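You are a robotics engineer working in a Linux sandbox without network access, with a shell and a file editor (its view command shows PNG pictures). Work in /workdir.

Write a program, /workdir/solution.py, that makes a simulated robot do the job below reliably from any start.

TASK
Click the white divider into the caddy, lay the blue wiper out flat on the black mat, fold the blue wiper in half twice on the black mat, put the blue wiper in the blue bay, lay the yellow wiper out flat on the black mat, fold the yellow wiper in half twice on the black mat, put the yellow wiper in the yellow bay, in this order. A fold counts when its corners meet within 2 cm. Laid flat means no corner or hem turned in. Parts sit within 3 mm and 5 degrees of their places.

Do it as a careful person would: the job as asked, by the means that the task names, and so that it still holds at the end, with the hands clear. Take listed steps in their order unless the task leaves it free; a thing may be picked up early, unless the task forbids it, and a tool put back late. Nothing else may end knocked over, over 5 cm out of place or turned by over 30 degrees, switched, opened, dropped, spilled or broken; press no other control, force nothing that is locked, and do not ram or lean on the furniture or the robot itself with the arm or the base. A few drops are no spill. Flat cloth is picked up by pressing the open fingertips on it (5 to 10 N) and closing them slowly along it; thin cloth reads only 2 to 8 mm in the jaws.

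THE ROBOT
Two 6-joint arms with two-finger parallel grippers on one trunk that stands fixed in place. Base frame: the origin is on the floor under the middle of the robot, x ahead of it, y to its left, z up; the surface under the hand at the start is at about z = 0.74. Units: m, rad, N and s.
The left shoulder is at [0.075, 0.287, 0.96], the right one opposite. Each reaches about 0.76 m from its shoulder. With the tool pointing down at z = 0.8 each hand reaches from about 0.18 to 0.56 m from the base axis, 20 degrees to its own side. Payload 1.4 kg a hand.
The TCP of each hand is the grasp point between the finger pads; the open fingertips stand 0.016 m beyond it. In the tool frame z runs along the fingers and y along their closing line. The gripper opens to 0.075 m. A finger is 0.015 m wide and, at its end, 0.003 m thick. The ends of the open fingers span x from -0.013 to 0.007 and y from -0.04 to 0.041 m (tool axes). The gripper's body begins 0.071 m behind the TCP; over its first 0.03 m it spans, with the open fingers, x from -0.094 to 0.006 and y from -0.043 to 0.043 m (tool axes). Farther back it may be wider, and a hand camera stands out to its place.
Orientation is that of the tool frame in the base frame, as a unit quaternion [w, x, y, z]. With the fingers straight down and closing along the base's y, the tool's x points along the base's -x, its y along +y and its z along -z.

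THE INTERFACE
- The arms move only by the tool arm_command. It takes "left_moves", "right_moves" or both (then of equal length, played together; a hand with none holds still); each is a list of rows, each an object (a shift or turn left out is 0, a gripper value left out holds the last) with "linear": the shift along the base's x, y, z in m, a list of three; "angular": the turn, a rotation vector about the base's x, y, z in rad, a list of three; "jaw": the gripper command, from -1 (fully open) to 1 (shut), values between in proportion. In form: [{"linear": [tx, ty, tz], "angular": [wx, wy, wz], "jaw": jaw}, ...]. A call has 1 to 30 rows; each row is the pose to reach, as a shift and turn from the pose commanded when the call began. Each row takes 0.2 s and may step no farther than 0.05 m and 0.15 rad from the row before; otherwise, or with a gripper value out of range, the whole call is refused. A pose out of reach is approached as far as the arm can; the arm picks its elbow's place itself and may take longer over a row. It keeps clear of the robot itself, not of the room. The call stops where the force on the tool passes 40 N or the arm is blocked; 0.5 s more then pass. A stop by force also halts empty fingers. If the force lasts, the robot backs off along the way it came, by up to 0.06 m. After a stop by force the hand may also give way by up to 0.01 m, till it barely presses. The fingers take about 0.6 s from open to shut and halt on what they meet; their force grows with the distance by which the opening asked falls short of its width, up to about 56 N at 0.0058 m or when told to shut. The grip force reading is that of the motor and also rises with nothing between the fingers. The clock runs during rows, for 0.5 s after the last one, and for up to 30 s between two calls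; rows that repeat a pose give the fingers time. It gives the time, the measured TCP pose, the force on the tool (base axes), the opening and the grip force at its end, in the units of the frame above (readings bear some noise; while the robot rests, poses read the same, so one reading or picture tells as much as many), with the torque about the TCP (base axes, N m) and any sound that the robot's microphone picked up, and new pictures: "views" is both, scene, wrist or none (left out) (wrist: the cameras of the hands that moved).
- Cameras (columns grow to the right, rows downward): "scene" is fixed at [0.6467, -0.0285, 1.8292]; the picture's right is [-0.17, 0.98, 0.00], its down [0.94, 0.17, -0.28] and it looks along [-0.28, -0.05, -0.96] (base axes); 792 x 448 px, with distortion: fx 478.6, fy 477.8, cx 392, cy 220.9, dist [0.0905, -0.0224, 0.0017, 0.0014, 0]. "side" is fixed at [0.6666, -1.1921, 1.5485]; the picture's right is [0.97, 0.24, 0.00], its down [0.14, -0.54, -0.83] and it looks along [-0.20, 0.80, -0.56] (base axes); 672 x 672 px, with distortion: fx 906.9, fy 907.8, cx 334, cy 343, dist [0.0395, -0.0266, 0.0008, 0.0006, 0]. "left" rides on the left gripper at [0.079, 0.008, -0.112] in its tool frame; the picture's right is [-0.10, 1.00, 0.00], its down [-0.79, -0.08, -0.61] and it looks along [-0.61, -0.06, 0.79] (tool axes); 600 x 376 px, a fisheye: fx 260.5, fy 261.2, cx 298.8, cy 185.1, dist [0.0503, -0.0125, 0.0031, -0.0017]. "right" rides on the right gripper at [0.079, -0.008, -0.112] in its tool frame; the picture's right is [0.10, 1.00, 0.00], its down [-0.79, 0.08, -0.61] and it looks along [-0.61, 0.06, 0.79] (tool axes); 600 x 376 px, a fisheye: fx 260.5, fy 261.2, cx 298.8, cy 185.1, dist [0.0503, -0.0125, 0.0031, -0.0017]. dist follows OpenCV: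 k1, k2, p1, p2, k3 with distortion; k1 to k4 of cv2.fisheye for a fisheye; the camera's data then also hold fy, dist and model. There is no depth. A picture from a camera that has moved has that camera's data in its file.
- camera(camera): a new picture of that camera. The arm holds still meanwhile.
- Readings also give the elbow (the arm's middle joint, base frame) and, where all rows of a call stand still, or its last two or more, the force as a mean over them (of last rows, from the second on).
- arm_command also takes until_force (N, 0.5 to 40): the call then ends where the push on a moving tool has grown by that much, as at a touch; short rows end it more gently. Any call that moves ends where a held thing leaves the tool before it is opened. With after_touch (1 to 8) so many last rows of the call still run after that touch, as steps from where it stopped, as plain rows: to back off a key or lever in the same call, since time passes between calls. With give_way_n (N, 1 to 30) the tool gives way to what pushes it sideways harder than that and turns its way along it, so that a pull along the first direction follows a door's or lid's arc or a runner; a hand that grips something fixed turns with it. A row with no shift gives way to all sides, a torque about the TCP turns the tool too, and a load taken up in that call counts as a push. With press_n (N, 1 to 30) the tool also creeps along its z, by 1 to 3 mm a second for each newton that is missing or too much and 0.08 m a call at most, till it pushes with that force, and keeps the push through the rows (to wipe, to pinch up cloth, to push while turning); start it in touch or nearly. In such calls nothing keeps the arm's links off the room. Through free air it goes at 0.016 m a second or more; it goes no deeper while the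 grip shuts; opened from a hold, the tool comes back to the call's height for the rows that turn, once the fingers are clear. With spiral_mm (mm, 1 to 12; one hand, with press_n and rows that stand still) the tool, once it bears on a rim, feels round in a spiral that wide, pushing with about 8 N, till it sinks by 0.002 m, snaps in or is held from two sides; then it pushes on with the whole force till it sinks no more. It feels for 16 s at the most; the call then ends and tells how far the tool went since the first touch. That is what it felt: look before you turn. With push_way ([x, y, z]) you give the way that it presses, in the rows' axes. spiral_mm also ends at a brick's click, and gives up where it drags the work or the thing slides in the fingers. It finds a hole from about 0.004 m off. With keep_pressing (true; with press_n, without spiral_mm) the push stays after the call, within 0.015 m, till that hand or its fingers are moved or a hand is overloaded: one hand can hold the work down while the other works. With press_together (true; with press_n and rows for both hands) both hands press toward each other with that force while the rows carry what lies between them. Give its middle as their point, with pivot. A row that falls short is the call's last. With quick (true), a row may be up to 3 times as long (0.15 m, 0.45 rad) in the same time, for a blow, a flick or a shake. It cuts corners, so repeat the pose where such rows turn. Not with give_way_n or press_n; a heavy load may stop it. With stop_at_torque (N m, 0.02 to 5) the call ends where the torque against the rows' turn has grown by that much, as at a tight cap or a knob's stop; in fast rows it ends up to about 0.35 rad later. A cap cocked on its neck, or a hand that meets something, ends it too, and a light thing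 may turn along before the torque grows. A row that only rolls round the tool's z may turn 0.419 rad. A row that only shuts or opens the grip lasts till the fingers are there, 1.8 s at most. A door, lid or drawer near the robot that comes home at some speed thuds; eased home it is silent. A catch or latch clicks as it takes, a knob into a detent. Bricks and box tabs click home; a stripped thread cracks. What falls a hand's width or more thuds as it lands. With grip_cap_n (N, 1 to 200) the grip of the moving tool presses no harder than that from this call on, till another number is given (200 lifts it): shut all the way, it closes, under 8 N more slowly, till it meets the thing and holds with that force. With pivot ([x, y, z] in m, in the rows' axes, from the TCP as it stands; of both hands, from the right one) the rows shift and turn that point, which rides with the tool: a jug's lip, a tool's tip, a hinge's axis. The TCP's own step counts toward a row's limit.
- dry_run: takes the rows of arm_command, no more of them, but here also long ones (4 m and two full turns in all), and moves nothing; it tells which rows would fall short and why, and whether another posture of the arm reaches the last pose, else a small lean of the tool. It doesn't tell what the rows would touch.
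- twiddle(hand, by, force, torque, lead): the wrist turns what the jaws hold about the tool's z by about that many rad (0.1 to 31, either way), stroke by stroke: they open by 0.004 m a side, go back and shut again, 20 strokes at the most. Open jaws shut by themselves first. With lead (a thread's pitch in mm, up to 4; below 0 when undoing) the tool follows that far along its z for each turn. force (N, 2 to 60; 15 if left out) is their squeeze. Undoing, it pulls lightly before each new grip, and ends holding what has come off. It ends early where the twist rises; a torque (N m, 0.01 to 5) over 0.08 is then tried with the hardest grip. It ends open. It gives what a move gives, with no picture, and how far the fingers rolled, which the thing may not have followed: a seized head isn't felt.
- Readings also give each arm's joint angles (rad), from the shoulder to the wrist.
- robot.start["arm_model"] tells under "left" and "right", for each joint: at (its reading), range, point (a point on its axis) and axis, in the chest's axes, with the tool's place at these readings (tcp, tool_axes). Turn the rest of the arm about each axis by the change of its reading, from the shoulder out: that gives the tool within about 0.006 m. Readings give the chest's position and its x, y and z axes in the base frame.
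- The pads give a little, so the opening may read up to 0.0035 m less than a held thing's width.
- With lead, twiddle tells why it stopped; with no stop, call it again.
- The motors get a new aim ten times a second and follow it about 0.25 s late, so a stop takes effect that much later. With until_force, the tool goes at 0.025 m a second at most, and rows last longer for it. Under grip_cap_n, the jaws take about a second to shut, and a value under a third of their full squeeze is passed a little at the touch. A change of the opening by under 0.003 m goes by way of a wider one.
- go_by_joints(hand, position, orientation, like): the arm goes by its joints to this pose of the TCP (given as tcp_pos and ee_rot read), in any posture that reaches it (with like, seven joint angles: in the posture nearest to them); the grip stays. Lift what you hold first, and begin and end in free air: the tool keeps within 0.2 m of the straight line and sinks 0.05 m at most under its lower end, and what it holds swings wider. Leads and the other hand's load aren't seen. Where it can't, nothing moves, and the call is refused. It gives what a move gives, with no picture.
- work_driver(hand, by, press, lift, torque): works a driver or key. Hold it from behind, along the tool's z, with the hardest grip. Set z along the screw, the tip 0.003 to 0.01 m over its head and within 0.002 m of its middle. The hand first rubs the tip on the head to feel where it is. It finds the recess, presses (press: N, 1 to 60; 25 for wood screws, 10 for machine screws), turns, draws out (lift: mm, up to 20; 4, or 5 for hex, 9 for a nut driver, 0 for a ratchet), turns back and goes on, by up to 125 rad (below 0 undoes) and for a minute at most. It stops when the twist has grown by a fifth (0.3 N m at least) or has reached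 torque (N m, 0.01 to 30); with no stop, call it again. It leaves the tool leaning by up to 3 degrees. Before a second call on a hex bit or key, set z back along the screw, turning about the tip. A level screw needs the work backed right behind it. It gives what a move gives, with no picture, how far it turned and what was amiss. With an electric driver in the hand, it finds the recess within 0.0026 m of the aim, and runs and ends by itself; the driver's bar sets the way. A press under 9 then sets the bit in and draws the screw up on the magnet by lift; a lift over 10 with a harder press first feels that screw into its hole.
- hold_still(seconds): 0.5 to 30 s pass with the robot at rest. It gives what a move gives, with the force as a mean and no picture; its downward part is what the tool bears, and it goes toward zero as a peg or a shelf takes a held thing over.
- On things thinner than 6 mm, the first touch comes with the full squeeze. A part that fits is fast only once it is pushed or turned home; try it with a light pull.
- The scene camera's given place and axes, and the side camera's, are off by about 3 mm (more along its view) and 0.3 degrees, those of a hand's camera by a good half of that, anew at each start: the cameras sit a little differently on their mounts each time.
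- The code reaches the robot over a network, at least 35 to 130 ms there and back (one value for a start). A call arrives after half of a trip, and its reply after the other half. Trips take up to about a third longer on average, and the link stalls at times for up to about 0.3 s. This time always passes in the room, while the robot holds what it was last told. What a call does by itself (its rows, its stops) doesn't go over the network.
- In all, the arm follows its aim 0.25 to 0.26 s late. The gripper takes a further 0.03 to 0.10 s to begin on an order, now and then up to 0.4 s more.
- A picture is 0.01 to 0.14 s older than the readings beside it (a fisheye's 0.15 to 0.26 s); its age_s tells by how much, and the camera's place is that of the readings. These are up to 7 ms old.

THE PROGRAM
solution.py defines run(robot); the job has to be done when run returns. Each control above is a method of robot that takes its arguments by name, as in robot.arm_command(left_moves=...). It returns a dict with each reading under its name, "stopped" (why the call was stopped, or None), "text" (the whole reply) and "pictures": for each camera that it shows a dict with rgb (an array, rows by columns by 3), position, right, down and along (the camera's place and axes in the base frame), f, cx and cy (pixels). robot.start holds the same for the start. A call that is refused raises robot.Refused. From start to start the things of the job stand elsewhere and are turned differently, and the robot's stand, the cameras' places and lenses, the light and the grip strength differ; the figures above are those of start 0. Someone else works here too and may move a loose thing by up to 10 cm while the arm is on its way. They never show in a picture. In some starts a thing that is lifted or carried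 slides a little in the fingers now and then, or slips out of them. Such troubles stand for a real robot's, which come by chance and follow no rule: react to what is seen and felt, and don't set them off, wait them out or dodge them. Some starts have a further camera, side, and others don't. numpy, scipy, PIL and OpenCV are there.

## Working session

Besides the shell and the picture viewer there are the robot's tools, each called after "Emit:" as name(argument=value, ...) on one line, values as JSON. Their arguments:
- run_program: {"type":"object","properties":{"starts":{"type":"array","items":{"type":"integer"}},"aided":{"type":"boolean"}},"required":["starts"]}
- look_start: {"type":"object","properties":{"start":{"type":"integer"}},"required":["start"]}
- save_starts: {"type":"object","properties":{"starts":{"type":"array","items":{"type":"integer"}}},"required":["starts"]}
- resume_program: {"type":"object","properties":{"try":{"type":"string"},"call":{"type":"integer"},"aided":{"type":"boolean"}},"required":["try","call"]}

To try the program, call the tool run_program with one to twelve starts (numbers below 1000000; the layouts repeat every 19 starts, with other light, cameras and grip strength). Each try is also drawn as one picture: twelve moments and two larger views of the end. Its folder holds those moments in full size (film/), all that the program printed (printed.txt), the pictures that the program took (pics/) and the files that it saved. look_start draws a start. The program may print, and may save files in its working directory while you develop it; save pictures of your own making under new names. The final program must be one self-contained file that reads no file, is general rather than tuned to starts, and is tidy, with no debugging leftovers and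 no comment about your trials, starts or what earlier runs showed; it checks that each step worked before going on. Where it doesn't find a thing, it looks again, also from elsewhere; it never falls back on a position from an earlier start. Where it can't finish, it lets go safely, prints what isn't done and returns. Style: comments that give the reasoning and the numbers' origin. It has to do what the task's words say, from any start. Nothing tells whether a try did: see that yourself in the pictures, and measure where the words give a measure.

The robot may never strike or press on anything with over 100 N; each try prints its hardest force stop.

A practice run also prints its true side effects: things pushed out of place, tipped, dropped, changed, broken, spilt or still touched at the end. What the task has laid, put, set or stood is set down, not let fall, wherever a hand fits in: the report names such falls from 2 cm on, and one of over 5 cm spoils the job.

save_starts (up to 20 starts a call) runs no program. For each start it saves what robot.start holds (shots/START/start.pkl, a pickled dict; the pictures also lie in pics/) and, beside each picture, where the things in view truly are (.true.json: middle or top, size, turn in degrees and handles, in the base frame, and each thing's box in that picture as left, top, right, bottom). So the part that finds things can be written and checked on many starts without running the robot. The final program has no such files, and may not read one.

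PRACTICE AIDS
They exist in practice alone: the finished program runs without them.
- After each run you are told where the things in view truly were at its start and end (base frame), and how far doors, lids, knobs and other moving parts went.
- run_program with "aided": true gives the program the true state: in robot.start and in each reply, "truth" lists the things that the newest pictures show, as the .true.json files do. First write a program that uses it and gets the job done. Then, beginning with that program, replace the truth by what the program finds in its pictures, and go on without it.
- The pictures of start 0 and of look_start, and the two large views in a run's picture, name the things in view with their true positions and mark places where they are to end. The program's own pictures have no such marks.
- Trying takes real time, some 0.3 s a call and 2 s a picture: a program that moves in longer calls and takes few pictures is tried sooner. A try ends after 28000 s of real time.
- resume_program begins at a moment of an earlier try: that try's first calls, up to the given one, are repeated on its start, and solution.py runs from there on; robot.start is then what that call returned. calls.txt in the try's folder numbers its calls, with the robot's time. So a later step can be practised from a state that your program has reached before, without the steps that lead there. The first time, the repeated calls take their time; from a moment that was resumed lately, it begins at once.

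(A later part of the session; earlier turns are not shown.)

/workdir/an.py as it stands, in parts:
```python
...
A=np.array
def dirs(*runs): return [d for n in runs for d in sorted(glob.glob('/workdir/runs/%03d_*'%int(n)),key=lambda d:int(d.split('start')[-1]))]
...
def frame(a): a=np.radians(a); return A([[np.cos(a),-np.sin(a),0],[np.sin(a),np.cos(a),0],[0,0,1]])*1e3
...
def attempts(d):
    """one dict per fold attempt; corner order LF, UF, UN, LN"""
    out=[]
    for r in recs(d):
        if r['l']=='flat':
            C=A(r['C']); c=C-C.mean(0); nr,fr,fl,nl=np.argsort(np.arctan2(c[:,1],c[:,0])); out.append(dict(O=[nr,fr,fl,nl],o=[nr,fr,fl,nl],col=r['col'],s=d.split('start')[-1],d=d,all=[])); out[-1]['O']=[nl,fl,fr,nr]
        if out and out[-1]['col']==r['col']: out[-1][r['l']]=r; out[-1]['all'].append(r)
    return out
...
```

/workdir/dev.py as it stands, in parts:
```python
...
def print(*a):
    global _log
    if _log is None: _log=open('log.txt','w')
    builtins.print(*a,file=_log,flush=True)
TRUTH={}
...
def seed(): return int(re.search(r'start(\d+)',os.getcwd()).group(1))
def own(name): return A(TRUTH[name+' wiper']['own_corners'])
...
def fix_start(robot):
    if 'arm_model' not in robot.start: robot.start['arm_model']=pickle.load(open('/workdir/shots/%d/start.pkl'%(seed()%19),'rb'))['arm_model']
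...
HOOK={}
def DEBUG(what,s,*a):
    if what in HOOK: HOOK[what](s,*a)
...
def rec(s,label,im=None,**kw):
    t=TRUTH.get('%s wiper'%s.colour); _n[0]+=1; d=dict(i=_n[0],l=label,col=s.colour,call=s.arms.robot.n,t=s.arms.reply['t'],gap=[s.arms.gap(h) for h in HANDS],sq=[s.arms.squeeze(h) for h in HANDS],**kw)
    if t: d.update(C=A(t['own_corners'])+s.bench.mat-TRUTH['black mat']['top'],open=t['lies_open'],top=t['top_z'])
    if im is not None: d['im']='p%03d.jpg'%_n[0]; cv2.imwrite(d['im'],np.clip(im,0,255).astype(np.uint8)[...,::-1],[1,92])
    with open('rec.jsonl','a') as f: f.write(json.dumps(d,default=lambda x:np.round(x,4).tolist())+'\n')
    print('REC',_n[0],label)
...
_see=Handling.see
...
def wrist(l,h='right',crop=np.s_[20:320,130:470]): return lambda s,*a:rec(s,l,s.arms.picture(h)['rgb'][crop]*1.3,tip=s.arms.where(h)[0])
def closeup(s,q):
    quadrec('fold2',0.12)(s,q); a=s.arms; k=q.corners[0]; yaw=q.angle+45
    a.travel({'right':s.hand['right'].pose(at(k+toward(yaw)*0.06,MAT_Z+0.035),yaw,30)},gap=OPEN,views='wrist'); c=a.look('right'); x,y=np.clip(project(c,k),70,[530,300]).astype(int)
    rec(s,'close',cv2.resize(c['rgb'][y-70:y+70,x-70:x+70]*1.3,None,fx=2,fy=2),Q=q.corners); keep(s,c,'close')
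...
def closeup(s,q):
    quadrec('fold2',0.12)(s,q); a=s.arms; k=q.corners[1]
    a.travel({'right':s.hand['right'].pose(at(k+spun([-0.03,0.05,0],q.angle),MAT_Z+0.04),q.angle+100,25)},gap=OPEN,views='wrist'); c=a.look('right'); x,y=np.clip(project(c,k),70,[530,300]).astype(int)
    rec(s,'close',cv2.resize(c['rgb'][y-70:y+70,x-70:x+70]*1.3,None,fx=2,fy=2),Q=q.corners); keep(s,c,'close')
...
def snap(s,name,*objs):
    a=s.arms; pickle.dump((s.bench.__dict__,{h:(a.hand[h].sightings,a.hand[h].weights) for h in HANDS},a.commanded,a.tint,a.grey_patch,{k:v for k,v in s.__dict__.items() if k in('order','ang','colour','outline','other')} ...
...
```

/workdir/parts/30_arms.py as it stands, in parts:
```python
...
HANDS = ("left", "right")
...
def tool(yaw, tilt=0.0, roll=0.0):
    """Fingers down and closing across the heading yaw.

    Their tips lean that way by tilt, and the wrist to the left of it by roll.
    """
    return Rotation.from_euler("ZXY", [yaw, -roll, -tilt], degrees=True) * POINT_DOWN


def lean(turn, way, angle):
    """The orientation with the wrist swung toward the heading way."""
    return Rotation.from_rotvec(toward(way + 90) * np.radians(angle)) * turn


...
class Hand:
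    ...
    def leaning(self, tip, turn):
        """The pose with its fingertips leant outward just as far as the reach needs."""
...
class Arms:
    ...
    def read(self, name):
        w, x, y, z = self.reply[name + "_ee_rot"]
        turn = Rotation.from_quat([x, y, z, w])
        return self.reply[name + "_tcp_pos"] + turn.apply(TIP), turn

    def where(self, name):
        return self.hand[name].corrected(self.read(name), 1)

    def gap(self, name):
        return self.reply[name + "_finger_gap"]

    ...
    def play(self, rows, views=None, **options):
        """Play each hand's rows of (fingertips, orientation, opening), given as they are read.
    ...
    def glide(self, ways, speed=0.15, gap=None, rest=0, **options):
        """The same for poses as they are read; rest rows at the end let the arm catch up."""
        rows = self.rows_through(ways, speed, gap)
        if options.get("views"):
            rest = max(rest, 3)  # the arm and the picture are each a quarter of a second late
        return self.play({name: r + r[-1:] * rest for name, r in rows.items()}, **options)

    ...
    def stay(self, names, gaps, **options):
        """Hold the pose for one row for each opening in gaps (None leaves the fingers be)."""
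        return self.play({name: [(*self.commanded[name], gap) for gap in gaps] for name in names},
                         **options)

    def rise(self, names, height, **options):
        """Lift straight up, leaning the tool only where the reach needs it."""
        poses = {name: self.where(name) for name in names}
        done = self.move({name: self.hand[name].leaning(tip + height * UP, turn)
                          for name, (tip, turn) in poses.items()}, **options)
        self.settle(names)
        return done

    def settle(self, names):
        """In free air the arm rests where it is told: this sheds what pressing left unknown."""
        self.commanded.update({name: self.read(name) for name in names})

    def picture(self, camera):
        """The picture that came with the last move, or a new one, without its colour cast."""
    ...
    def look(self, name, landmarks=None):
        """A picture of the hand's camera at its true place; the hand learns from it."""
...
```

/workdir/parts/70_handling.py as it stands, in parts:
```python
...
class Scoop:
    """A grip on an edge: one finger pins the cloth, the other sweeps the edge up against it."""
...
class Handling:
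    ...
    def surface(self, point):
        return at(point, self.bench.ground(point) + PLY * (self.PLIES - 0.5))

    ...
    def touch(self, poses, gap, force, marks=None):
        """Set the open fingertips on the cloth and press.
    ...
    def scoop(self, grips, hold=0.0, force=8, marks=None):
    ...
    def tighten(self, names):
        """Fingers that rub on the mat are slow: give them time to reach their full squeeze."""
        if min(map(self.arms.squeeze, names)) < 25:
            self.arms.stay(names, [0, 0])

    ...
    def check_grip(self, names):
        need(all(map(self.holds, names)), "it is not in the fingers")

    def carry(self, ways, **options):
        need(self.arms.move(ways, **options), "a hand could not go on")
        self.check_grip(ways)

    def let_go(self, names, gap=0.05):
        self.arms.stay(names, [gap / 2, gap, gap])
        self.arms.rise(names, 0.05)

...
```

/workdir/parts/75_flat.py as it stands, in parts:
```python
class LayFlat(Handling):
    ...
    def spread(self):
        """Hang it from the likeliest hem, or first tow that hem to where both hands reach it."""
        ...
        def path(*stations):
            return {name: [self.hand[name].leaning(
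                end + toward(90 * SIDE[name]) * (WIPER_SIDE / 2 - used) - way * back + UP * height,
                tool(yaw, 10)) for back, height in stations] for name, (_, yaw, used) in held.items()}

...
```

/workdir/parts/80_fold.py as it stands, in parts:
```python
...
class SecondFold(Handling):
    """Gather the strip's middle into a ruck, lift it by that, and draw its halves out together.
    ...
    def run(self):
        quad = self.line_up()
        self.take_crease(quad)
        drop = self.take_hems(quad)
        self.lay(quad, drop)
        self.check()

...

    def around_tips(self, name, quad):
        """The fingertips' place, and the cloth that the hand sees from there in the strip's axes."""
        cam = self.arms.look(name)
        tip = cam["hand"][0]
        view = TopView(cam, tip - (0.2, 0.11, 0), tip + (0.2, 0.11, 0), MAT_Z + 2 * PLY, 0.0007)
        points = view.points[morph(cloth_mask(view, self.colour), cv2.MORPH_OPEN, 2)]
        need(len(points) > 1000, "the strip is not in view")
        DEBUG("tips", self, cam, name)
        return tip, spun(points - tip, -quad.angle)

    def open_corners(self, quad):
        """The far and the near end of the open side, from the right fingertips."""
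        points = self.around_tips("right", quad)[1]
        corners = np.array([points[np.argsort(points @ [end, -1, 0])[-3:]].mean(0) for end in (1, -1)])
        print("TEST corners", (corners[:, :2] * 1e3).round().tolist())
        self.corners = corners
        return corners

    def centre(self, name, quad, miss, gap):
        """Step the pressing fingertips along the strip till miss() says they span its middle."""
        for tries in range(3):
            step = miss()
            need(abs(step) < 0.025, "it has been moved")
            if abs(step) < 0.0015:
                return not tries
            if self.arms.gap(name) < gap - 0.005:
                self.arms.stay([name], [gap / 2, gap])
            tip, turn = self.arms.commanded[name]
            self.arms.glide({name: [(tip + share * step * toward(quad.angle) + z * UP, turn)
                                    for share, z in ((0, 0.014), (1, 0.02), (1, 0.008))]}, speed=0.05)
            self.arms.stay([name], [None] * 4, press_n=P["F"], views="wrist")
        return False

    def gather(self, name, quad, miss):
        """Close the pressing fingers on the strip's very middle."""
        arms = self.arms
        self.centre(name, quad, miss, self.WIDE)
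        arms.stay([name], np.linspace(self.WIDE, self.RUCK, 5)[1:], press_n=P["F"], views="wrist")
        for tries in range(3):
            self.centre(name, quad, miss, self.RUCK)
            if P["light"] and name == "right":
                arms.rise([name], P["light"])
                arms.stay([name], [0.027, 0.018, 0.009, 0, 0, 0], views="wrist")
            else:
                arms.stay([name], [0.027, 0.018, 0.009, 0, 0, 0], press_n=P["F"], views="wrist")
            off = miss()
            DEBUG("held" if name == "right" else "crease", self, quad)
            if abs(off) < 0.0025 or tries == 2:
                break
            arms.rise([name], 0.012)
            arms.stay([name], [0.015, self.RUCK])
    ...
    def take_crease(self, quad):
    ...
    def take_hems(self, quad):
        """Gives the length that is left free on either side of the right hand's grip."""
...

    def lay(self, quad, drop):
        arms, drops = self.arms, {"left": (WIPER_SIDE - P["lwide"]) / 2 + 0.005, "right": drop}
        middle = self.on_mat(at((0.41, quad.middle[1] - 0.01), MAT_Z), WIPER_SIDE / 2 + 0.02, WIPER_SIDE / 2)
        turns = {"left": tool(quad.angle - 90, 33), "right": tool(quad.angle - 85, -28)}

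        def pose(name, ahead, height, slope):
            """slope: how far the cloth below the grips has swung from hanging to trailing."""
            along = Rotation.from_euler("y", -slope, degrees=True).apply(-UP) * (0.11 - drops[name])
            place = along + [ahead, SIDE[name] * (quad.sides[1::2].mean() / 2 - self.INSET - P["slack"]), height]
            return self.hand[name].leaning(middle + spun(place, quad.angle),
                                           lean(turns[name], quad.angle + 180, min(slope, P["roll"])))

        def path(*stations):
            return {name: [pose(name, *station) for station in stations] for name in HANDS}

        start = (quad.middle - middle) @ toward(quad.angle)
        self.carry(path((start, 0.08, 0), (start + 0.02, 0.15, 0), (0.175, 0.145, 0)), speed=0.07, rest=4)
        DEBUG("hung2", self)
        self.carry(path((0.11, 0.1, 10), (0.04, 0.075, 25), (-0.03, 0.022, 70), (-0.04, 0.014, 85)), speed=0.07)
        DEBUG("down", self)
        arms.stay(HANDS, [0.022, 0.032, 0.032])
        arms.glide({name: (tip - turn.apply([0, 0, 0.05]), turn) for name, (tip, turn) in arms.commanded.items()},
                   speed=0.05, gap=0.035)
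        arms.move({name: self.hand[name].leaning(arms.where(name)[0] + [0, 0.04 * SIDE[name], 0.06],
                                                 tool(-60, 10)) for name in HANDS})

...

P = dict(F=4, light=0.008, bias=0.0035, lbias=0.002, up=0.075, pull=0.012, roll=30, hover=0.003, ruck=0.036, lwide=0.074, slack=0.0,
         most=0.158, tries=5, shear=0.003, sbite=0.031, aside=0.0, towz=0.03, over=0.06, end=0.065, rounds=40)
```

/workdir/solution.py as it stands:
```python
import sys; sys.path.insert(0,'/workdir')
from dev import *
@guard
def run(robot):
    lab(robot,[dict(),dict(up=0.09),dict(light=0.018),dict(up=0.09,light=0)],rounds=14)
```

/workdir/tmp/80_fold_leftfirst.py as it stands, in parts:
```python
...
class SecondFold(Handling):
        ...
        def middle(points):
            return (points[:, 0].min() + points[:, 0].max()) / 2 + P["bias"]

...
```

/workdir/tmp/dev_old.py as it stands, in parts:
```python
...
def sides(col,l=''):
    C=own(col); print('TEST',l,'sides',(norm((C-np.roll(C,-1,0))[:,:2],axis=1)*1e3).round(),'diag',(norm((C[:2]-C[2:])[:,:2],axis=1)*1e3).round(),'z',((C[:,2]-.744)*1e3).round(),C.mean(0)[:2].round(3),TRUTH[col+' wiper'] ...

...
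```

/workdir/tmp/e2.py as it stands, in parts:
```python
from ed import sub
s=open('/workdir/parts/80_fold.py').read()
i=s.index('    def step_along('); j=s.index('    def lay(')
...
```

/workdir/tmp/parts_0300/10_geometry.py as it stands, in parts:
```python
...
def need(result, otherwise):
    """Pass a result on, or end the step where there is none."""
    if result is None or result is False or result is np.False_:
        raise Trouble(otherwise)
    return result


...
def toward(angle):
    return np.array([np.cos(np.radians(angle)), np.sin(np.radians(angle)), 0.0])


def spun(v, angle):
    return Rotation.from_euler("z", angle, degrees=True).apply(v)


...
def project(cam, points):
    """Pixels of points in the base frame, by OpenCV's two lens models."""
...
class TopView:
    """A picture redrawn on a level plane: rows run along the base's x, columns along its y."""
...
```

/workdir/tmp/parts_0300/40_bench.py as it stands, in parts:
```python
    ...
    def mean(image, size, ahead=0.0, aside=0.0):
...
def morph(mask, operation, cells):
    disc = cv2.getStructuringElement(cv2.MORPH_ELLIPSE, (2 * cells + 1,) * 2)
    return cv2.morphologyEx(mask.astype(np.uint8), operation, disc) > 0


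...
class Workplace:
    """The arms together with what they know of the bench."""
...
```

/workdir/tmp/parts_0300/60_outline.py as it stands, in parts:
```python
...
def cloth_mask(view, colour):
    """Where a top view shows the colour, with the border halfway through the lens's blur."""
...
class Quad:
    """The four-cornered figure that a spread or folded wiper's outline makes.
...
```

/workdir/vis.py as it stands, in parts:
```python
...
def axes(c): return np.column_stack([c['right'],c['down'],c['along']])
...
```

```bash
cd /workdir; ./res 224 225 226 227 228 229 230 | cut -c1-120; for n in 228 229 230; do ls runs/${n}_*/ | head -5; cat runs/${n}_*/solution.py 2>/dev/null | tail -12; done
```

```text
224_start131
RES before   corner [-18.   0.   1.] tip [ 11. -24.  30.] F 0.1 gap 75.0
RES side     corner [-18.   0.   1.] tip [ -6. -27.  29.] F 0.3 gap 75.0
RES snap E 5
RES pressed  corner [-19.  -0.   0.] tip [-15.  -1.   4.] F 5.5 gap 4.4
RES dragged  corner [-32.  -8.   1.] tip [-32.  -7.   5.] F 6.7 gap 4.3
RES after    corner [-23.  -3.   1.] tip [  7. -24.  30.] F 0.5 gap 74.9
225_start132
RES before   corner [-11.  -3.  15.] tip [  9. -20.  28.] F 0.1 gap 75.2
RES snap F 4
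RES pressed  corner [ 1. -2.  0.] tip [-8. -4.  6.] F 6.8 gap 3.3
RES after    corner [-3. -3. 12.] tip [ 13. -21.  31.] F 0.3 gap 74.6
RES pressed  corner [  8. -11.  17.] tip [-6. -6.  7.] F 16.4 gap 1.8
RES after    corner [ 13. -11.  14.] tip [ 12. -20.  31.] F 0.5 gap 74.7
RES pressed  corner [  8. -14.  20.] tip [-9. -4.  6.] F 16.8 gap 3.1
RES after    corner [ 11. -14.  19.] tip [ 14. -20.  29.] F 0.3 gap 74.9
RES later    corner [ 11. -14.  19.] tip [ 13. -20.  29.] F 0.3 gap 74.9
226_start132
RES pressed  corner [  6. -13.   0.] tip [  0. -16.   7.] F 16.0 gap 0.0
RES after    corner [  3. -12.   8.] tip [ 13. -21.  30.] F 0.1 gap 75.1
RES later    corner [  3. -12.   8.] tip [ 12. -21.  30.] F 0.1 gap 75.1
227_start104
RES start 2 [-9. -1.  1.]
RES start 1 [-5. -0.  1.]
RES [(0.0021, 53.1), (0.0039, 0.2)]
RES c2       corner [0. 0. 1.] tip [ 14. -22.  31.] F 0.5 gap 74.8
RES c1       corner [0. 0. 2.] tip [18. 23. 34.] F 0.7 gap 75.1
RES start 3 [-3.  1.  1.]
RES start 0 [-2.  2.  1.]
RES [(0.0046, 0.0), (0.0021, 52.9)]
RES c3       corner [0. 0. 1.] tip [-25.  -4.  30.] F 0.7 gap 74.6
RES c0       corner [0. 0. 3.] tip [-22.  11.  36.] F 19.6 gap 74.8
RES end 0 [-3.  4.  3.]
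RES end 1 [-4. -2.  1.]
RES end 2 [-8. -1.  1.]
RES end 3 [-6.  1.  1.]
228_start131
RES pressed  corner [-18.   0.   1.] tip [-35.  -2.   4.] F 4.0 gap 0.0
RES dragged  corner [ -5. -11.   1.] tip [-31.  -7.   4.] F 7.0 gap 0.0
RES up       corner [ -8. -10.   1.] tip [-41.  -2.  35.] F -0.6 gap 0.0
RES seen [-29.6382  -6.0914   0.    ]
RES iron     corner [-9. -5.  1.] tip [-7. -1.  4.] F 5.8 gap 0.0
RES snap G 10
RES back     corner [-10. -10.   1.] tip [-6. -7.  4.] F 4.8 gap 0.0
RES after    corner [-7. -9.  1.] tip [ 16. -24.  30.] F 0.6 gap 74.6
RES end [-16.  -1.   1.] [0.0194 0.0174 0.0321 0.0155]
229_start131
RES before   corner [-10.  -4.   1.] tip [ 2. -1. 40.] F -0.1 gap 0.0
RES snap H 4
RES down     corner [-9. -5.  1.] tip [-24.   3.   9.] F 0.9 gap 0.0
RES iron     corner [-9. -5.  1.] tip [-24.   4.   9.] F 9.3 gap 0.0
RES back     corner [-8. -6.  1.] tip [-15.   1.   9.] F 5.6 gap 0.0
RES after    corner [-8. -6.  1.] tip [ 16. -27.  28.] F 0.7 gap 74.9
RES end [-16.  -2.   1.] [0.0172 0.0175 0.0337 0.0149]
230_start104
RES flat [[-3.0, 2.0, 1.0], [-5.0, -0.0, 1.0], [-9.0, -1.0, 1.0], [-3.0, 1.0, 1.0]] [287. 290. 288. 289.] -5
RES [(0.0017, 53.3), (0.0015, 53.4)]
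RES c2       corner [0. 0. 1.] tip [31. -7. 29.] F 0.3 gap 74.7
RES c1       corner [0. 0. 1.] tip [23.  0. 27.] F 0.5 gap 74.9
RES flat [[-2.0, 3.0, 1.0], [2.0, -1.0, 1.0], [-16.0, -2.0, 1.0], [-3.0, 0.0, 1.0]] [275. 273. 280. 287.] 3
RES [(0.0038, 7.4), (0.002, 53.2)]
RES end [[3.0, -4.0, 1.0], [-1.0, -1.0, 1.0], [-5.0, 1.0, 1.0], [8.0, -3.0, 16.0]] [264. 287. 274. 263.] 13
03:28:56
calls.txt
film
film.png
k007_blue_see.pkl
log.txt
from dev import *
@guard
def run(robot):
    s,q=restore(robot,'E',LayFlat); a=s.arms; h='left'; k=q.corners[2]; out=s.ang; hand=s.hand[h]; s.outline=None
    p=lambda c,d,z:hand.pose(at(c-d*toward(out),MAT_Z+z),out-90,10)
    s.touch({h:p(k,0.036,0.002)},0.0,5); spot_pic(s,h,k,'pressed')
    t,r=a.commanded[h]; a.glide({h:(t-0.04*toward(out),r)},speed=0.03,press_n=4,views='wrist'); spot_pic(s,h,k-0.03*toward(out),'dragged')
    a.rise([h],0.04,views='wrist'); c=spot_pic(s,h,k-0.03*toward(out),'up'); c=corner_in(c,'blue',k-0.02*toward(out),out); print('RES seen',spun(c-k,-out)*1e3)
    s.touch({h:p(c,0.006,0.008)},0.0,10); spot_pic(s,h,c,'iron'); snap(s,'G',q); a.reply=robot.hold_still(seconds=25)
    t,r=a.commanded[h]; a.glide({h:(t+at(k-c,0)+0.01*toward(out),r)},speed=0.03,press_n=4,views='wrist'); spot_pic(s,h,k,'back')
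    a.rise([h],0.04); peek(s,h,k,'after')
    q=Quad(s.see()); print('RES end',(spun(nearest(s,q.corners[2])-at(q.corners[2],0.743),-out)*1e3).round(),q.bluntness)
calls.txt
film
film.png
k001_blue_see.pkl
k007_blue_see.pkl
from dev import *
@guard
def run(robot):
    fix_start(robot); s=LayFlat(Workplace(robot),'blue'); q=Quad(s.see()); a=s.arms; h='left'; k=q.corners[2]; s.ang=out=q.outs[2]; hand=s.hand[h]
    p=lambda c,d,z:hand.pose(at(c-d*toward(out),MAT_Z+z),out-90,10)
    a.travel({h:p(k,0,0.09)},gap=0,views='wrist'); a.look(h)
    a.move({h:p(k,0,0.04)},views='wrist'); spot_pic(s,h,k,'before'); snap(s,'H',q)
    a.move({h:[p(k,0.002,0.022),p(k,0.02,0.004)]},speed=0.03,views='wrist'); spot_pic(s,h,k,'down')
    a.stay([h],[None]*6,press_n=10,views='wrist'); spot_pic(s,h,k,'iron'); a.reply=robot.hold_still(seconds=25)
    t,r=a.commanded[h]; a.glide({h:(t+0.02*toward(out),r)},speed=0.03,press_n=4,views='wrist'); spot_pic(s,h,k,'back')
    a.rise([h],0.04); peek(s,h,k,'after')
    q=Quad(s.see()); print('RES end',(spun(nearest(s,q.corners[2])-at(q.corners[2],0.743),-out)*1e3).round(),q.bluntness)
calls.txt
film
film.png
k001_blue_see.pkl
k006_blue_see.pkl
        q=Quad(s.see()); print('RES',l,[(spun(nearest(s,q.corners[i])-at(q.corners[i],0.743),-q.outs[i])*1e3).round().tolist() for i in range(4)],(q.sides*1e3).round(),round(q.shear*1e3)); return q
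    for pair,d,w in(((2,1),0.034,0),((3,0),0.026,180)):
        q=st('flat'); place=s.on_mat(BETWEEN_HANDS,0.315,0.295)
        Y={h:wrap(q.outs[i],180) for h,i in zip(HANDS,pair)}
        s.pinch({h:s.hand[h].pose(s.surface(q.corners[i]-d*toward(q.outs[i])),Y[h],10) for h,i in zip(HANDS,pair)}); print('RES',[(a.gap(h),a.squeeze(h)) for h in HANDS]); wrist('held','left')(s)
        way=toward(w); drop=0.265; end=place+way*(WIPER_SIDE/2-0.01)
        path=lambda *S:{h:[s.hand[h].leaning(end+toward(90*SIDE[h])*(WIPER_SIDE/2-0.028)-way*b+UP*z,tool(Y[h],10)) for b,z in S] for h in HANDS}
        a.rise(HANDS,0.05); s.carry(path((0.12,0.15),(0.12,drop+0.03),(drop+0.04,drop+0.012)),speed=0.1,rest=4); rec(s,'hung',a.picture('scene')['rgb'][30:330,250:550])
        s.carry(path((drop-0.02,drop-0.016),(0.04,0.04),(0,0.012)),speed=0.08); s.let_go(HANDS)
        for h,i in zip(HANDS,pair):
            if w==0: peek(s,h,nearest(s,q.corners[i]),'c%d'%i,r=70)
    st('end')
```

```bash
cd /workdir; for d in 223_start129 231_start129 231_start133 223_start128; do echo $d; grep 'TEST left' runs/$d/log.txt | cut -c10- | tr '\n' ' '; echo; done; python3 - <<'E'
import sys; sys.argv=['x']
from an import *
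for d in dirs(223,231):
    for a in attempts(d):
        if 'taut_r' not in a: continue
        B=frame(a['strip']['angle']); print(a['s']+a['col'][0],' '.join('%d:%d'%(r['gap'][0]*1e3,2*((A(r['tip'])@B)[0]-(A(r['C'])@B)[:,0].mean())) for r in a['all'] if r['l']=='tips_l'),' skew',round(((A(a['strip']['Q'])@B)[:,0]@[-1,-1,1,1])))
E
python3 an.py show 231 129y,133y,132b 'tips_l|strip' 170
```

```text
223_start129
 [  -2. -151.  145.    0.]  [  -0. -149.  147.    0.]  [  -1. -128.  130.   36.]  [  -2. -123.  118.   66.]  [  -1. -144.  151.    1.]  [  -4. -147.  147.    1.]  [  -8. -131.  123.   39.]  [  -2. -125.  130.   39.]  [  -3. -126.  129.   39.]  [  -6. -118.  116.   70.] 
231_start129
 [  -2. -154.  149.    1.]  [  -3. -129.  127.   39.]  [  -4. -122.  117.   69.]  [  -3. -153.  145.    1.]  [  -3. -127.  128.   38.]  [  -2. -127.  128.   38.]  [  -5. -129.  126.   38.]  [  -7. -120.  116.   71.] 
231_start133
 [  -0. -153.  144.    0.]  [   2. -151.  145.    0.]  [   1. -128.  130.   35.]  [  -1. -128.  128.   38.]  [  -2. -130.  126.   38.]  [  -3. -121.  119.   70.]  [   1. -145.  153.   -0.]  [  -2. -147.  150.   -0.]  [  -6. -151.  145.   -0.]  [  -8. -132.  124.   39.]  [  -5. -128.  127.   38.]  [  -7. -119.  118.   71.] 
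223_start128
 [   1. -145.  143.   -0.]  [  -1. -124.  129.   39.]  [   1. -122.  130.   38.]  [  -3. -127.  127.   38.]  [  -5. -118.  117.   71.]  [  -1. -149.  147.    0.]  [  -3. -125.  130.   39.]  [  -3. -118.  120.   71.] 
124b 74:-3 33:-2 3:-1  skew -9
125b 73:-3 34:1 3:0  skew -2
125y 74:-2 33:-2 36:0 36:0 3:4  skew 1
128b 74:-3 35:0 36:-4 36:3 3:3  skew -3
128y 73:0 35:4 3:1  skew -1
129b 73:0 73:-1 37:-1 7:1  skew -1
129y 73:3 73:10 35:15 35:4 35:5 3:10  skew 0
134b 74:-1 35:-1 3:-2  skew 0
134y 74:0 33:0 3:0  skew 0
135b 74:0 35:3 3:1  skew -3
125b 74:3 74:5 36:3 3:2  skew 3
129b 73:8 35:8 4:10  skew 1
129y 73:8 35:7 35:7 36:12 3:12  skew 1
132b 74:-5 34:-3 36:2 2:5  skew 0
133b 73:2 73:-1 39:-2 36:0 36:3 3:4  skew 3
133y 74:5 74:9 74:17 34:21 35:15 3:13  skew 1
134b 74:0 36:1 3:1  skew -7
03:29:08
```

View /workdir/tmp/a.png

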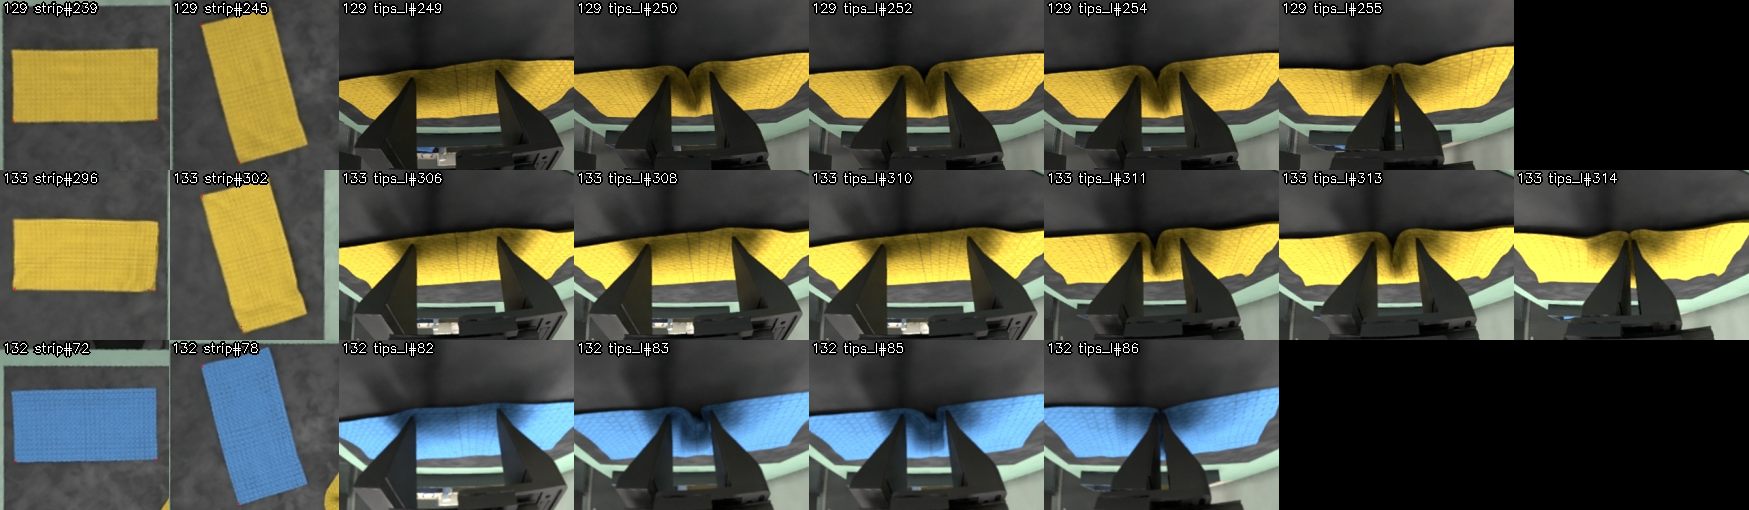

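```bash
cd /workdir; cp -r parts tmp/parts_0330; cp tmp/parts_0300/70_handling.py tmp/parts_0300/30_arms.py parts/; cp tmp/parts_0300/75_flat.py parts/; cat tmp/ed.py; cd tmp; python3 - <<'E'
from ed import sub
import re
f='/workdir/parts/80_fold.py'; s=open(f).read()
i=s.index('    def around_tips'); j=s.index('    def lay(')
s=s[:i]+'''    def open_corners(self, quad):
        """The far and the near end of the open side, from the right fingertips, in its own axes."""
        cam = self.arms.look("right")
        tip = cam["hand"][0]
        view = TopView(cam, tip - (0.2, 0.11, 0), tip + (0.2, 0.11, 0), MAT_Z + 2 * PLY, 0.0007)
        points = view.points[morph(cloth_mask(view, self.colour), cv2.MORPH_OPEN, 2)]
        need(len(points) > 1000, "the strip is not in view")
        points = spun(points - tip, -quad.angle)
        corners = np.array([points[np.argsort(points @ [end, -1, 0])[-3:]].mean(0) for end in (1, -1)])
        print("TEST corners", (corners[:, :2] * 1e3).round().tolist())
        DEBUG("tips", self, cam, "right")
        return corners

    def centre(self, quad):
        """Step the pressing right fingertips along the strip till they span its middle."""
        for _ in range(3):
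            step = self.open_corners(quad)[:, 0].mean() + P["bias"]
            need(abs(step) < 0.025, "it has been moved")
            if abs(step) < 0.0015:
                return
            self.hop(step * toward(quad.angle))

    def hop(self, shift, gap=None):
        tip, turn = self.arms.commanded["right"]
        self.arms.glide({"right": (tip + 0.014 * UP, turn)}, speed=0.05)
        self.arms.glide({"right": [(tip + shift + z * UP, turn) for z in (0.02, 0.02, 0.008)]}, speed=0.05, gap=gap)
        self.arms.stay(["right"], [None] * 4, press_n=P["F"], views="wrist")

    def take(self, quad):
        """Gives the length that is left free on either side of the right hand's grip."""
        arms, across = self.arms, toward(quad.angle + 90)
        self.touch({"left": (self.surface(quad.corners[2:].mean(0) - self.INSET * across), tool(quad.angle - 90, 31)),
                    "right": (self.surface(quad.corners[:2].mean(0) + self.INSET * across), tool(quad.angle - 90, -33))},
                   self.WIDE, P["F"])
        self.centre(quad)
        arms.stay(HANDS, np.linspace(self.WIDE, self.RUCK, 5)[1:], press_n=P["F"])
        DEBUG("ruck", self, quad)
        self.hop(np.zeros(3), self.WIDE)
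        self.centre(quad)
        arms.play({name: [(*arms.commanded[name], gap) for gap in gaps] for name, gaps in
                   (("left", [0.027, 0.018, 0.009, 0, 0, 0]), ("right", [*np.linspace(self.WIDE, P["ruck"], 5)[1:], P["ruck"], P["ruck"]]))},
                  press_n=P["F"], views="wrist")
        self.check_grip(["left"])
        self.centre(quad)
        arms.settle(HANDS)
        arms.glide({name: (arms.commanded[name][0] + up * UP, arms.commanded[name][1])
                    for name, up in zip(HANDS, (P["up"], P["light"]))}, speed=0.05, rest=1)
        DEBUG("lifted", self, quad)
        arms.stay(["right"], [0.024, 0.016, 0.008, 0, 0, 0], views="wrist")
        corners = self.open_corners(quad)
        DEBUG("held", self, quad)
        self.tighten(HANDS)
        self.check_grip(HANDS)
        DEBUG("taut", self, quad)
        return np.ptp(corners[:, 0]) / 2 - 0.004 + P["light"] / 2

'''+s[j:]
s=s.replace('''        self.take_crease(quad)
        drop = self.take_hems(quad)
''','''        drop = self.take(quad)
''').replace('light=0.008, bias=0.0035, lbias=0.002, up=0.075','light=0.016, bias=0.001, up=0.03')
open(f,'w').write(s)
E
cd ..; cat >> dev.py <<'E'
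def ply(s,l):
    C=spun(own(s.colour)[s.order],-s.ang)*1e3; t=[spun(s.arms.where(h)[0]-s.bench.mat+TRUTH['black mat']['top'],-s.ang)*1e3 for h in HANDS]
    print('RES %-7s gap %2.0f z %2.0f | m %3.0f %3.0f | len %3.0f eL %3.0f eR %3.0f | lat %3.0f %3.0f %3.0f top %.0f'%(l,s.arms.gap('right')*1e3,t[1][2]-743,C[0,0]-C[1,0],C[2,0]-C[3,0],C[0,0]-C[3,0],*(2*(x[0]-C[:,0].mean()) for x in t),*(C[1:,1]-C[0,1]),TRUTH[s.colour+' wiper']['top_z']*1e3-743))
def fold2_bed(robot,col='blue',src=223,**kw):
    import an
    fix_start(robot); s=SecondFold(Workplace(robot),col); P.update(kw); q=Quad(_see(s)); s.ang=q.angle
    if col=='yellow': s.bench.empty_bays.remove('blue')
    s.order=[a for a in an.attempts('/workdir/runs/%03d_start%d'%(src,seed())) if a['col']==col][0]['O']; ply(s,'strip')
    def hook(l):
        old=HOOK.get(l); HOOK[l]=lambda s,*a:((wrist(l)(s) if l in('ruck','lifted') else old(s,*a)),ply(s,l))
    for l in('tips','ruck','lifted'): hook(l)
    s.lay(q,s.take(q)); q2=Quad(_see(s)); closeup(s,q2)
    C=spun(own(col)[s.order],-s.ang)*1e3; C-=C[0]; print('RES end',C[1:,0].round(),C[1:,1].round(),'= %.0f top %.0f'%(spread(C/1e3),TRUTH[col+' wiper']['top_z']*1e3-743)); return s
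E
cat > solution.py <<'E'
import sys; sys.path.insert(0,'/workdir')
from dev import *
@guard
def run(robot):
    fold2_bed(robot)
E
```

```text
def sub(f,a,b):
    f='/workdir/parts/'+[x for x in __import__('os').listdir('/workdir/parts') if x.startswith(str(f))][0] if isinstance(f,int) else f
    s=open(f).read(); assert s.count(a)==1,(f,a,s.count(a)); open(f,'w').write(s.replace(a,b))
```

Emit:
resume_program(try="223_start128", call=68, aided=true)

```text
start 128: the program ran to its end; ended at 277 s after 31 calls; force stops 0; side effects: none; picture: runs/232_start128/film.png
truly, at the start (base frame, m): white divider middle [0.412, -0.226, 0.771], turned 3.0 degrees; blue wiper middle [0.345, 0.321, 0.76], its own corners [[0.291, 0.409, 0.741], [0.311, 0.308, 0.741], [0.344, 0.225, 0.741], [0.411, 0.392, 0.743]], 31% lying open; black mat top [0.47, 0.01, 0.743], turned -90.0 degrees; blue bay top [0.356, -0.36, 0.744], turned -90.0 degrees; yellow wiper middle [0.646, 0.305, 0.756], its own corners [[0.602, 0.373, 0.741], [0.701, 0.328, 0.741], [0.721, 0.206, 0.741], [0.52, 0.295, 0.741]], 36% lying open; yellow bay top [0.544, -0.36, 0.744], turned -90.0 degrees; wiper caddy middle [0.45, -0.36, 0.758], turned -90.0 degrees
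truly, at the end (base frame, m): white divider middle [0.416, -0.248, 0.77], turned 0.0 degrees; blue wiper middle [0.413, -0.028, 0.752], its own corners [[0.505, -0.075, 0.744], [0.505, -0.05, 0.744], [0.488, -0.039, 0.744], [0.489, -0.082, 0.745]], 25% lying open; black mat top [0.47, 0.01, 0.743], turned -90.0 degrees; blue bay top [0.356, -0.36, 0.744], turned -90.0 degrees; yellow wiper middle [0.646, 0.305, 0.756], its own corners [[0.602, 0.373, 0.741], [0.701, 0.328, 0.741], [0.721, 0.206, 0.741], [0.52, 0.295, 0.741]], 36% lying open; yellow bay top [0.544, -0.36, 0.744], turned -90.0 degrees; wiper caddy middle [0.45, -0.36, 0.758], turned -90.0 degrees
```

```bash
cd /workdir; ./res 232; python3 an.py runs 232 . 190
```

```text
232_start128
RES strip   gap 30 z 188 | m   1   0 | len 286 eL -271 eR -942 | lat   2   5   7 top 10
RES tips    gap 74 z  4 | m   2   1 | len 287 eL  -3 eR   2 | lat   2   5   6 top 9
RES ruck    gap 35 z  3 | m   2   0 | len 248 eL  -2 eR   2 | lat   3   8  10 top 27
RES tips    gap 74 z  3 | m   3   0 | len 251 eL  -1 eR   2 | lat   2   9  11 top 29
RES tips    gap 35 z  4 | m  10   0 | len 221 eL  -8 eR  -5 | lat   0   8   8 top 32
RES tips    gap 36 z  4 | m  11   1 | len 224 eL  -7 eR   5 | lat   0   9   9 top 34
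RES lifted  gap 36 z 14 | m  11   1 | len 220 eL -15 eR   6 | lat   0   0   2 top 44
RES tips    gap  4 z 14 | m  19   1 | len 219 eL  -7 eR  15 | lat  -0   4   4 top 44
RES end [-17.  -6.   7.] [-2. 39. 24.] = 43 top 36
03:34:11
03:34:12
```

View /workdir/tmp/a.png

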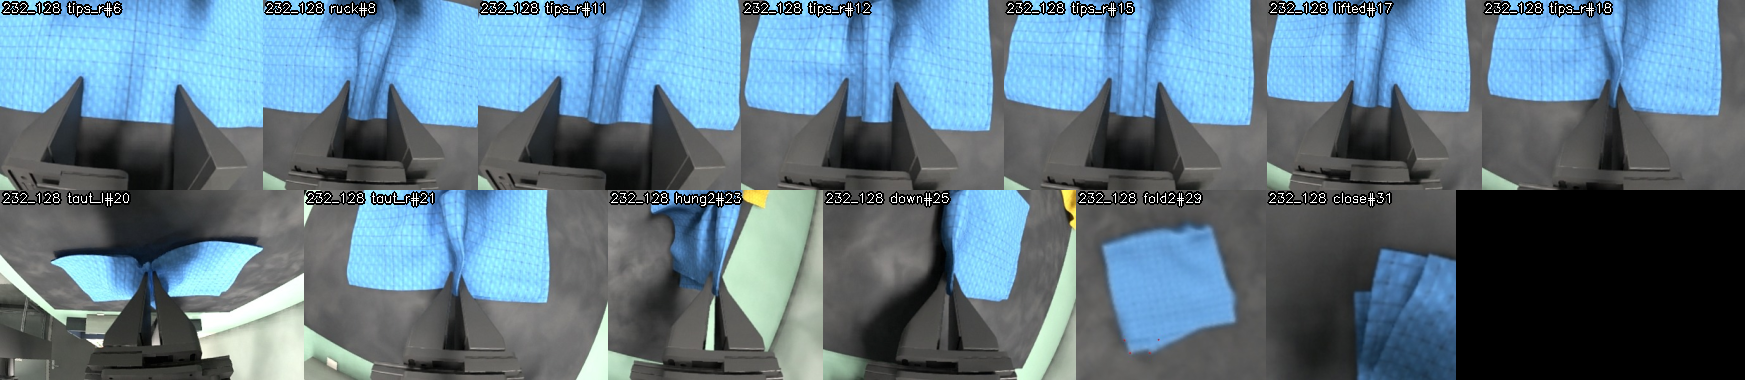

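```bash
cd /workdir; cat >> dev.py <<'E'
def bed(robot,col='blue',src=223,**kw):
    import an
    fix_start(robot); s=SecondFold(Workplace(robot),col); P.update(kw); q=Quad(_see(s)); s.ang=q.angle
    if col=='yellow': s.bench.empty_bays.remove('blue')
    s.order=[a for a in an.attempts('/workdir/runs/%03d_start%d'%(src,seed())) if a['col']==col][0]['O']; ply(s,'strip'); return s,q
def finish(s):
    q2=Quad(_see(s)); closeup(s,q2); C=spun(own(s.colour)[s.order],-s.ang)*1e3; C-=C[0]; print('RES end',C[1:,0].round(),C[1:,1].round(),'= %.0f top %.0f'%(spread(C/1e3),TRUTH[s.colour+' wiper']['top_z']*1e3-743),(q2.sides*1e3).round())
def side(s,l):
    for h in HANDS: rec(s,l+h[0],s.arms.picture(h)['rgb'][0:330,130:470]*1.3)
    if 'side' in s.arms.robot.r.start.get('cams',['side']):
        try: c=s.arms.picture('side'); x,y=np.clip(project(c,s.arms.where('right')[0]-0.04*UP),90,580).astype(int); rec(s,l+'S',c['rgb'][y-90:y+90,x-90:x+90]*1.3)
        except Exception: pass
    C=spun(own(s.colour)[s.order],-s.ang)*1e3; print('RES %-7s'%l,(C[1:]-C[0]).T.round().tolist(),'z',round(C[0,2]-743))
E
cat > solution.py <<'E'
import sys; sys.path.insert(0,'/workdir')
from dev import *
@guard
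def run(robot):
    s,q=bed(robot); a=s.arms; across=toward(q.angle+90); ang=q.angle
    pin=s.surface(q.corners[:2].mean(0)+BITE*across); s.missed=[pin,pin]
    s.scoop({'right':Scoop(pin,ang-90,ang,10)}); ply(s,'scoop'); wrist('scoop')(s)
    left=tool(ang-90,35)
    s.outline=None; s.touch({'left':(s.surface(q.corners[2:].mean(0)-0.02*across),left)},0.05,6); a.stay(['left'],[0.04,0.03,0.02,0.01,0,0],press_n=6); ply(s,'pinch'); side(s,'held'); snap(s,'S',q)
    R,L=a.where('right')[0],a.where('left')[0]
    def path(*S): return {'right':[s.hand['right'].leaning(at(R+x*toward(ang),MAT_Z+z+0.015*min(1,z/0.06)),tool(ang,t)) for x,z,t in S],
                          'left':[s.hand['left'].leaning(at(L+(x+0.015*(1-min(1,z/0.06)))*toward(ang),MAT_Z+z),lean(left,ang+180,t-10)) for x,z,t in S]}
    s.carry(path((0,0.08,10),(0.02,0.15,10),(0.14,0.145,10)),speed=0.07,rest=4); side(s,'hung')
    s.carry(path((0.08,0.11,15),(0.01,0.08,25),(-0.07,0.022,35),(-0.08,0.014,35)),speed=0.07); side(s,'down')
    s.let_go(HANDS,0.035); finish(s)
E
```

```text
(no output)
```

Emit:
resume_program(try="223_start128", call=68, aided=true)

```text
start 128: the program ran to its end; ended at 268 s after 26 calls; force stops 0; side effects: none; picture: runs/233_start128/film.png
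truly, at the start (base frame, m): white divider middle [0.412, -0.226, 0.771], turned 3.0 degrees; blue wiper middle [0.345, 0.321, 0.76], its own corners [[0.291, 0.409, 0.741], [0.311, 0.308, 0.741], [0.344, 0.225, 0.741], [0.411, 0.392, 0.743]], 31% lying open; black mat top [0.47, 0.01, 0.743], turned -90.0 degrees; blue bay top [0.356, -0.36, 0.744], turned -90.0 degrees; yellow wiper middle [0.646, 0.305, 0.756], its own corners [[0.602, 0.373, 0.741], [0.701, 0.328, 0.741], [0.721, 0.206, 0.741], [0.52, 0.295, 0.741]], 36% lying open; yellow bay top [0.544, -0.36, 0.744], turned -90.0 degrees; wiper caddy middle [0.45, -0.36, 0.758], turned -90.0 degrees
truly, at the end (base frame, m): white divider middle [0.412, -0.226, 0.771], turned 3.0 degrees; blue wiper middle [0.434, -0.024, 0.757], its own corners [[0.526, -0.019, 0.764], [0.478, -0.044, 0.744], [0.426, -0.132, 0.752], [0.509, -0.062, 0.747]], 28% lying open; black mat top [0.47, 0.01, 0.743], turned -90.0 degrees; blue bay top [0.356, -0.36, 0.744], turned -90.0 degrees; yellow wiper middle [0.646, 0.305, 0.756], its own corners [[0.602, 0.373, 0.741], [0.701, 0.328, 0.741], [0.721, 0.206, 0.741], [0.52, 0.295, 0.741]], 36% lying open; yellow bay top [0.544, -0.36, 0.744], turned -90.0 degrees; wiper caddy middle [0.45, -0.36, 0.758], turned -90.0 degrees
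```

```bash
cd /workdir; ./res 233; python3 an.py runs 233 . 230
```

```text
233_start128
RES strip   gap 30 z 188 | m   1   0 | len 286 eL -274 eR -941 | lat   2   4   7 top 10
RES scoop   gap  2 z  3 | m   7  37 | len 279 eL -297 eR -11 | lat  -1 -19  -2 top 25
RES pinch   gap  2 z  3 | m   6  34 | len 280 eL  -5 eR  -6 | lat  -0 -12  10 top 25
RES held    [[-6.0, -246.0, -280.0], [-0.0, -12.0, 10.0], [2.0, 2.0, 0.0]] z 1
RES snap S 14
RES hung    [[54.0, 48.0, -44.0], [-47.0, -44.0, -2.0], [13.0, 73.0, 0.0]] z 1
RES down    [[-25.0, -122.0, -52.0], [-35.0, -85.0, -9.0], [-20.0, -13.0, -21.0]] z 22
RES end [ -29. -129.  -53.] [-36. -79. -10.] = 151 top 36 [156. 127. 246. 481.]
03:36:23
03:36:24
```

View /workdir/tmp/a.png

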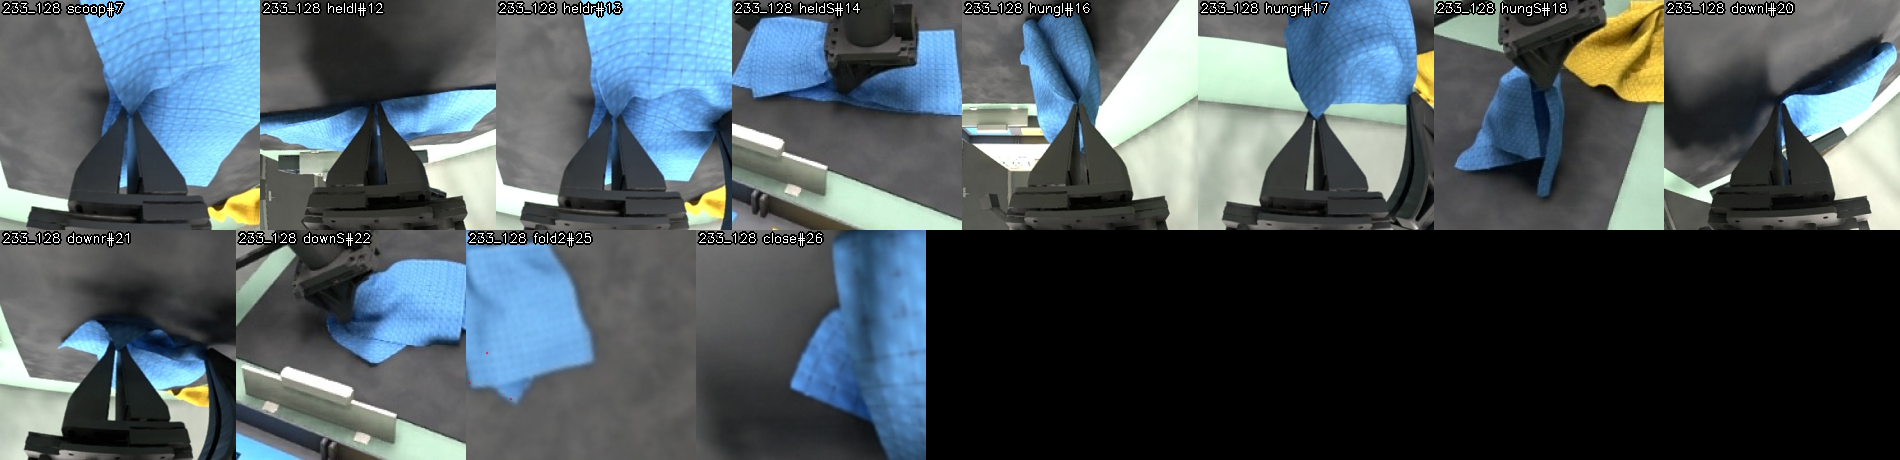

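```bash
cd /workdir/tmp; python3 - <<'E'
f='/workdir/parts/80_fold.py'; s=open(f).read()
i=s.index('        self.hop(np.zeros(3), self.WIDE)'); j=s.index('    def lay(')
s=s[:i]+'''        arms.stay(["left"], [0.027, 0.018, 0.009, 0, 0, 0], press_n=P["F"])
        self.check_grip(["left"])
        held, left = arms.where("left")[0], tool(quad.angle - 90, LOW_TILT)
        tip, turn = arms.commanded["right"]
        arms.glide({"right": (tip + 0.014 * UP, turn)}, speed=0.05)
        arms.glide({"right": (tip + 0.03 * UP, turn)}, speed=0.03, gap=self.WIDE)
        self.carry({"left": (held + P["up"] * UP - P["inward"] * across, left)}, speed=0.06)
        DEBUG("tent", self, quad)
        arms.glide({"right": (tip + 0.008 * UP, turn)}, speed=0.05)
        arms.stay(["right"], [None] * 4, press_n=P["F"], views="wrist")
        self.centre(quad)
        arms.stay(["right"], [*np.linspace(self.WIDE, P["ruck"], 5)[1:], P["ruck"]], press_n=P["F"], views="wrist")
        self.centre(quad)
        arms.rise(["right"], P["light"])
        DEBUG("lifted", self, quad)
        arms.stay(["right"], [0.024, 0.016, 0.008, 0, 0, 0], views="wrist")
        corners = self.open_corners(quad)
        DEBUG("held", self, quad)
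        self.tighten(HANDS)
        self.carry({"left": (at(arms.where("right")[0] + (quad.sides[1::2].mean() - 2 * self.INSET) * across, MAT_Z + 0.012), left)}, speed=0.06)
        DEBUG("taut", self, quad)
        return np.ptp(corners[:, 0]) / 2 - 0.004 + P["light"] / 2

'''+s[j:]
s=s.replace('up=0.03,','up=0.075, inward=0.0,')
open(f,'w').write(s)
E
cd ..; sed -i "s/if l in('ruck','lifted') else/if l in('ruck','lifted','tent') else/; s/for l in('tips','ruck','lifted'): hook/for l in('tips','ruck','lifted','tent'): hook/" dev.py
cat > solution.py <<'E'
import sys; sys.path.insert(0,'/workdir')
from dev import *
@guard
def run(robot):
    HOOK['hung2']=lambda s:side(s,'hung'); fold2_bed(robot)
E
```

```text
(no output)
```

Emit:
resume_program(try="223_start128", call=68, aided=true)

```text
start 128: the program ran to its end; ended at 263 s after 30 calls; force stops 0; side effects: wiper blue is still touched; picture: runs/234_start128/film.png
truly, at the start (base frame, m): white divider middle [0.412, -0.226, 0.771], turned 3.0 degrees; blue wiper middle [0.345, 0.321, 0.76], its own corners [[0.291, 0.409, 0.741], [0.311, 0.308, 0.741], [0.344, 0.225, 0.741], [0.411, 0.392, 0.743]], 31% lying open; black mat top [0.47, 0.01, 0.743], turned -90.0 degrees; blue bay top [0.356, -0.36, 0.744], turned -90.0 degrees; yellow wiper middle [0.646, 0.305, 0.756], its own corners [[0.602, 0.373, 0.741], [0.701, 0.328, 0.741], [0.721, 0.206, 0.741], [0.52, 0.295, 0.741]], 36% lying open; yellow bay top [0.544, -0.36, 0.744], turned -90.0 degrees; wiper caddy middle [0.45, -0.36, 0.758], turned -90.0 degrees
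truly, at the end (base frame, m): white divider middle [0.412, -0.226, 0.771], turned 3.0 degrees; blue wiper middle [0.564, 0.051, 0.816], its own corners [[0.614, 0.07, 0.744], [0.521, 0.005, 0.744], [0.535, 0.03, 0.751], [0.611, 0.076, 0.744]], 14% lying open; black mat top [0.47, 0.01, 0.743], turned -90.0 degrees; blue bay top [0.356, -0.36, 0.744], turned -90.0 degrees; yellow wiper middle [0.646, 0.305, 0.756], its own corners [[0.602, 0.373, 0.741], [0.701, 0.328, 0.741], [0.721, 0.206, 0.741], [0.52, 0.295, 0.741]], 36% lying open; yellow bay top [0.544, -0.36, 0.744], turned -90.0 degrees; wiper caddy middle [0.45, -0.36, 0.758], turned -90.0 degrees
EXC
```

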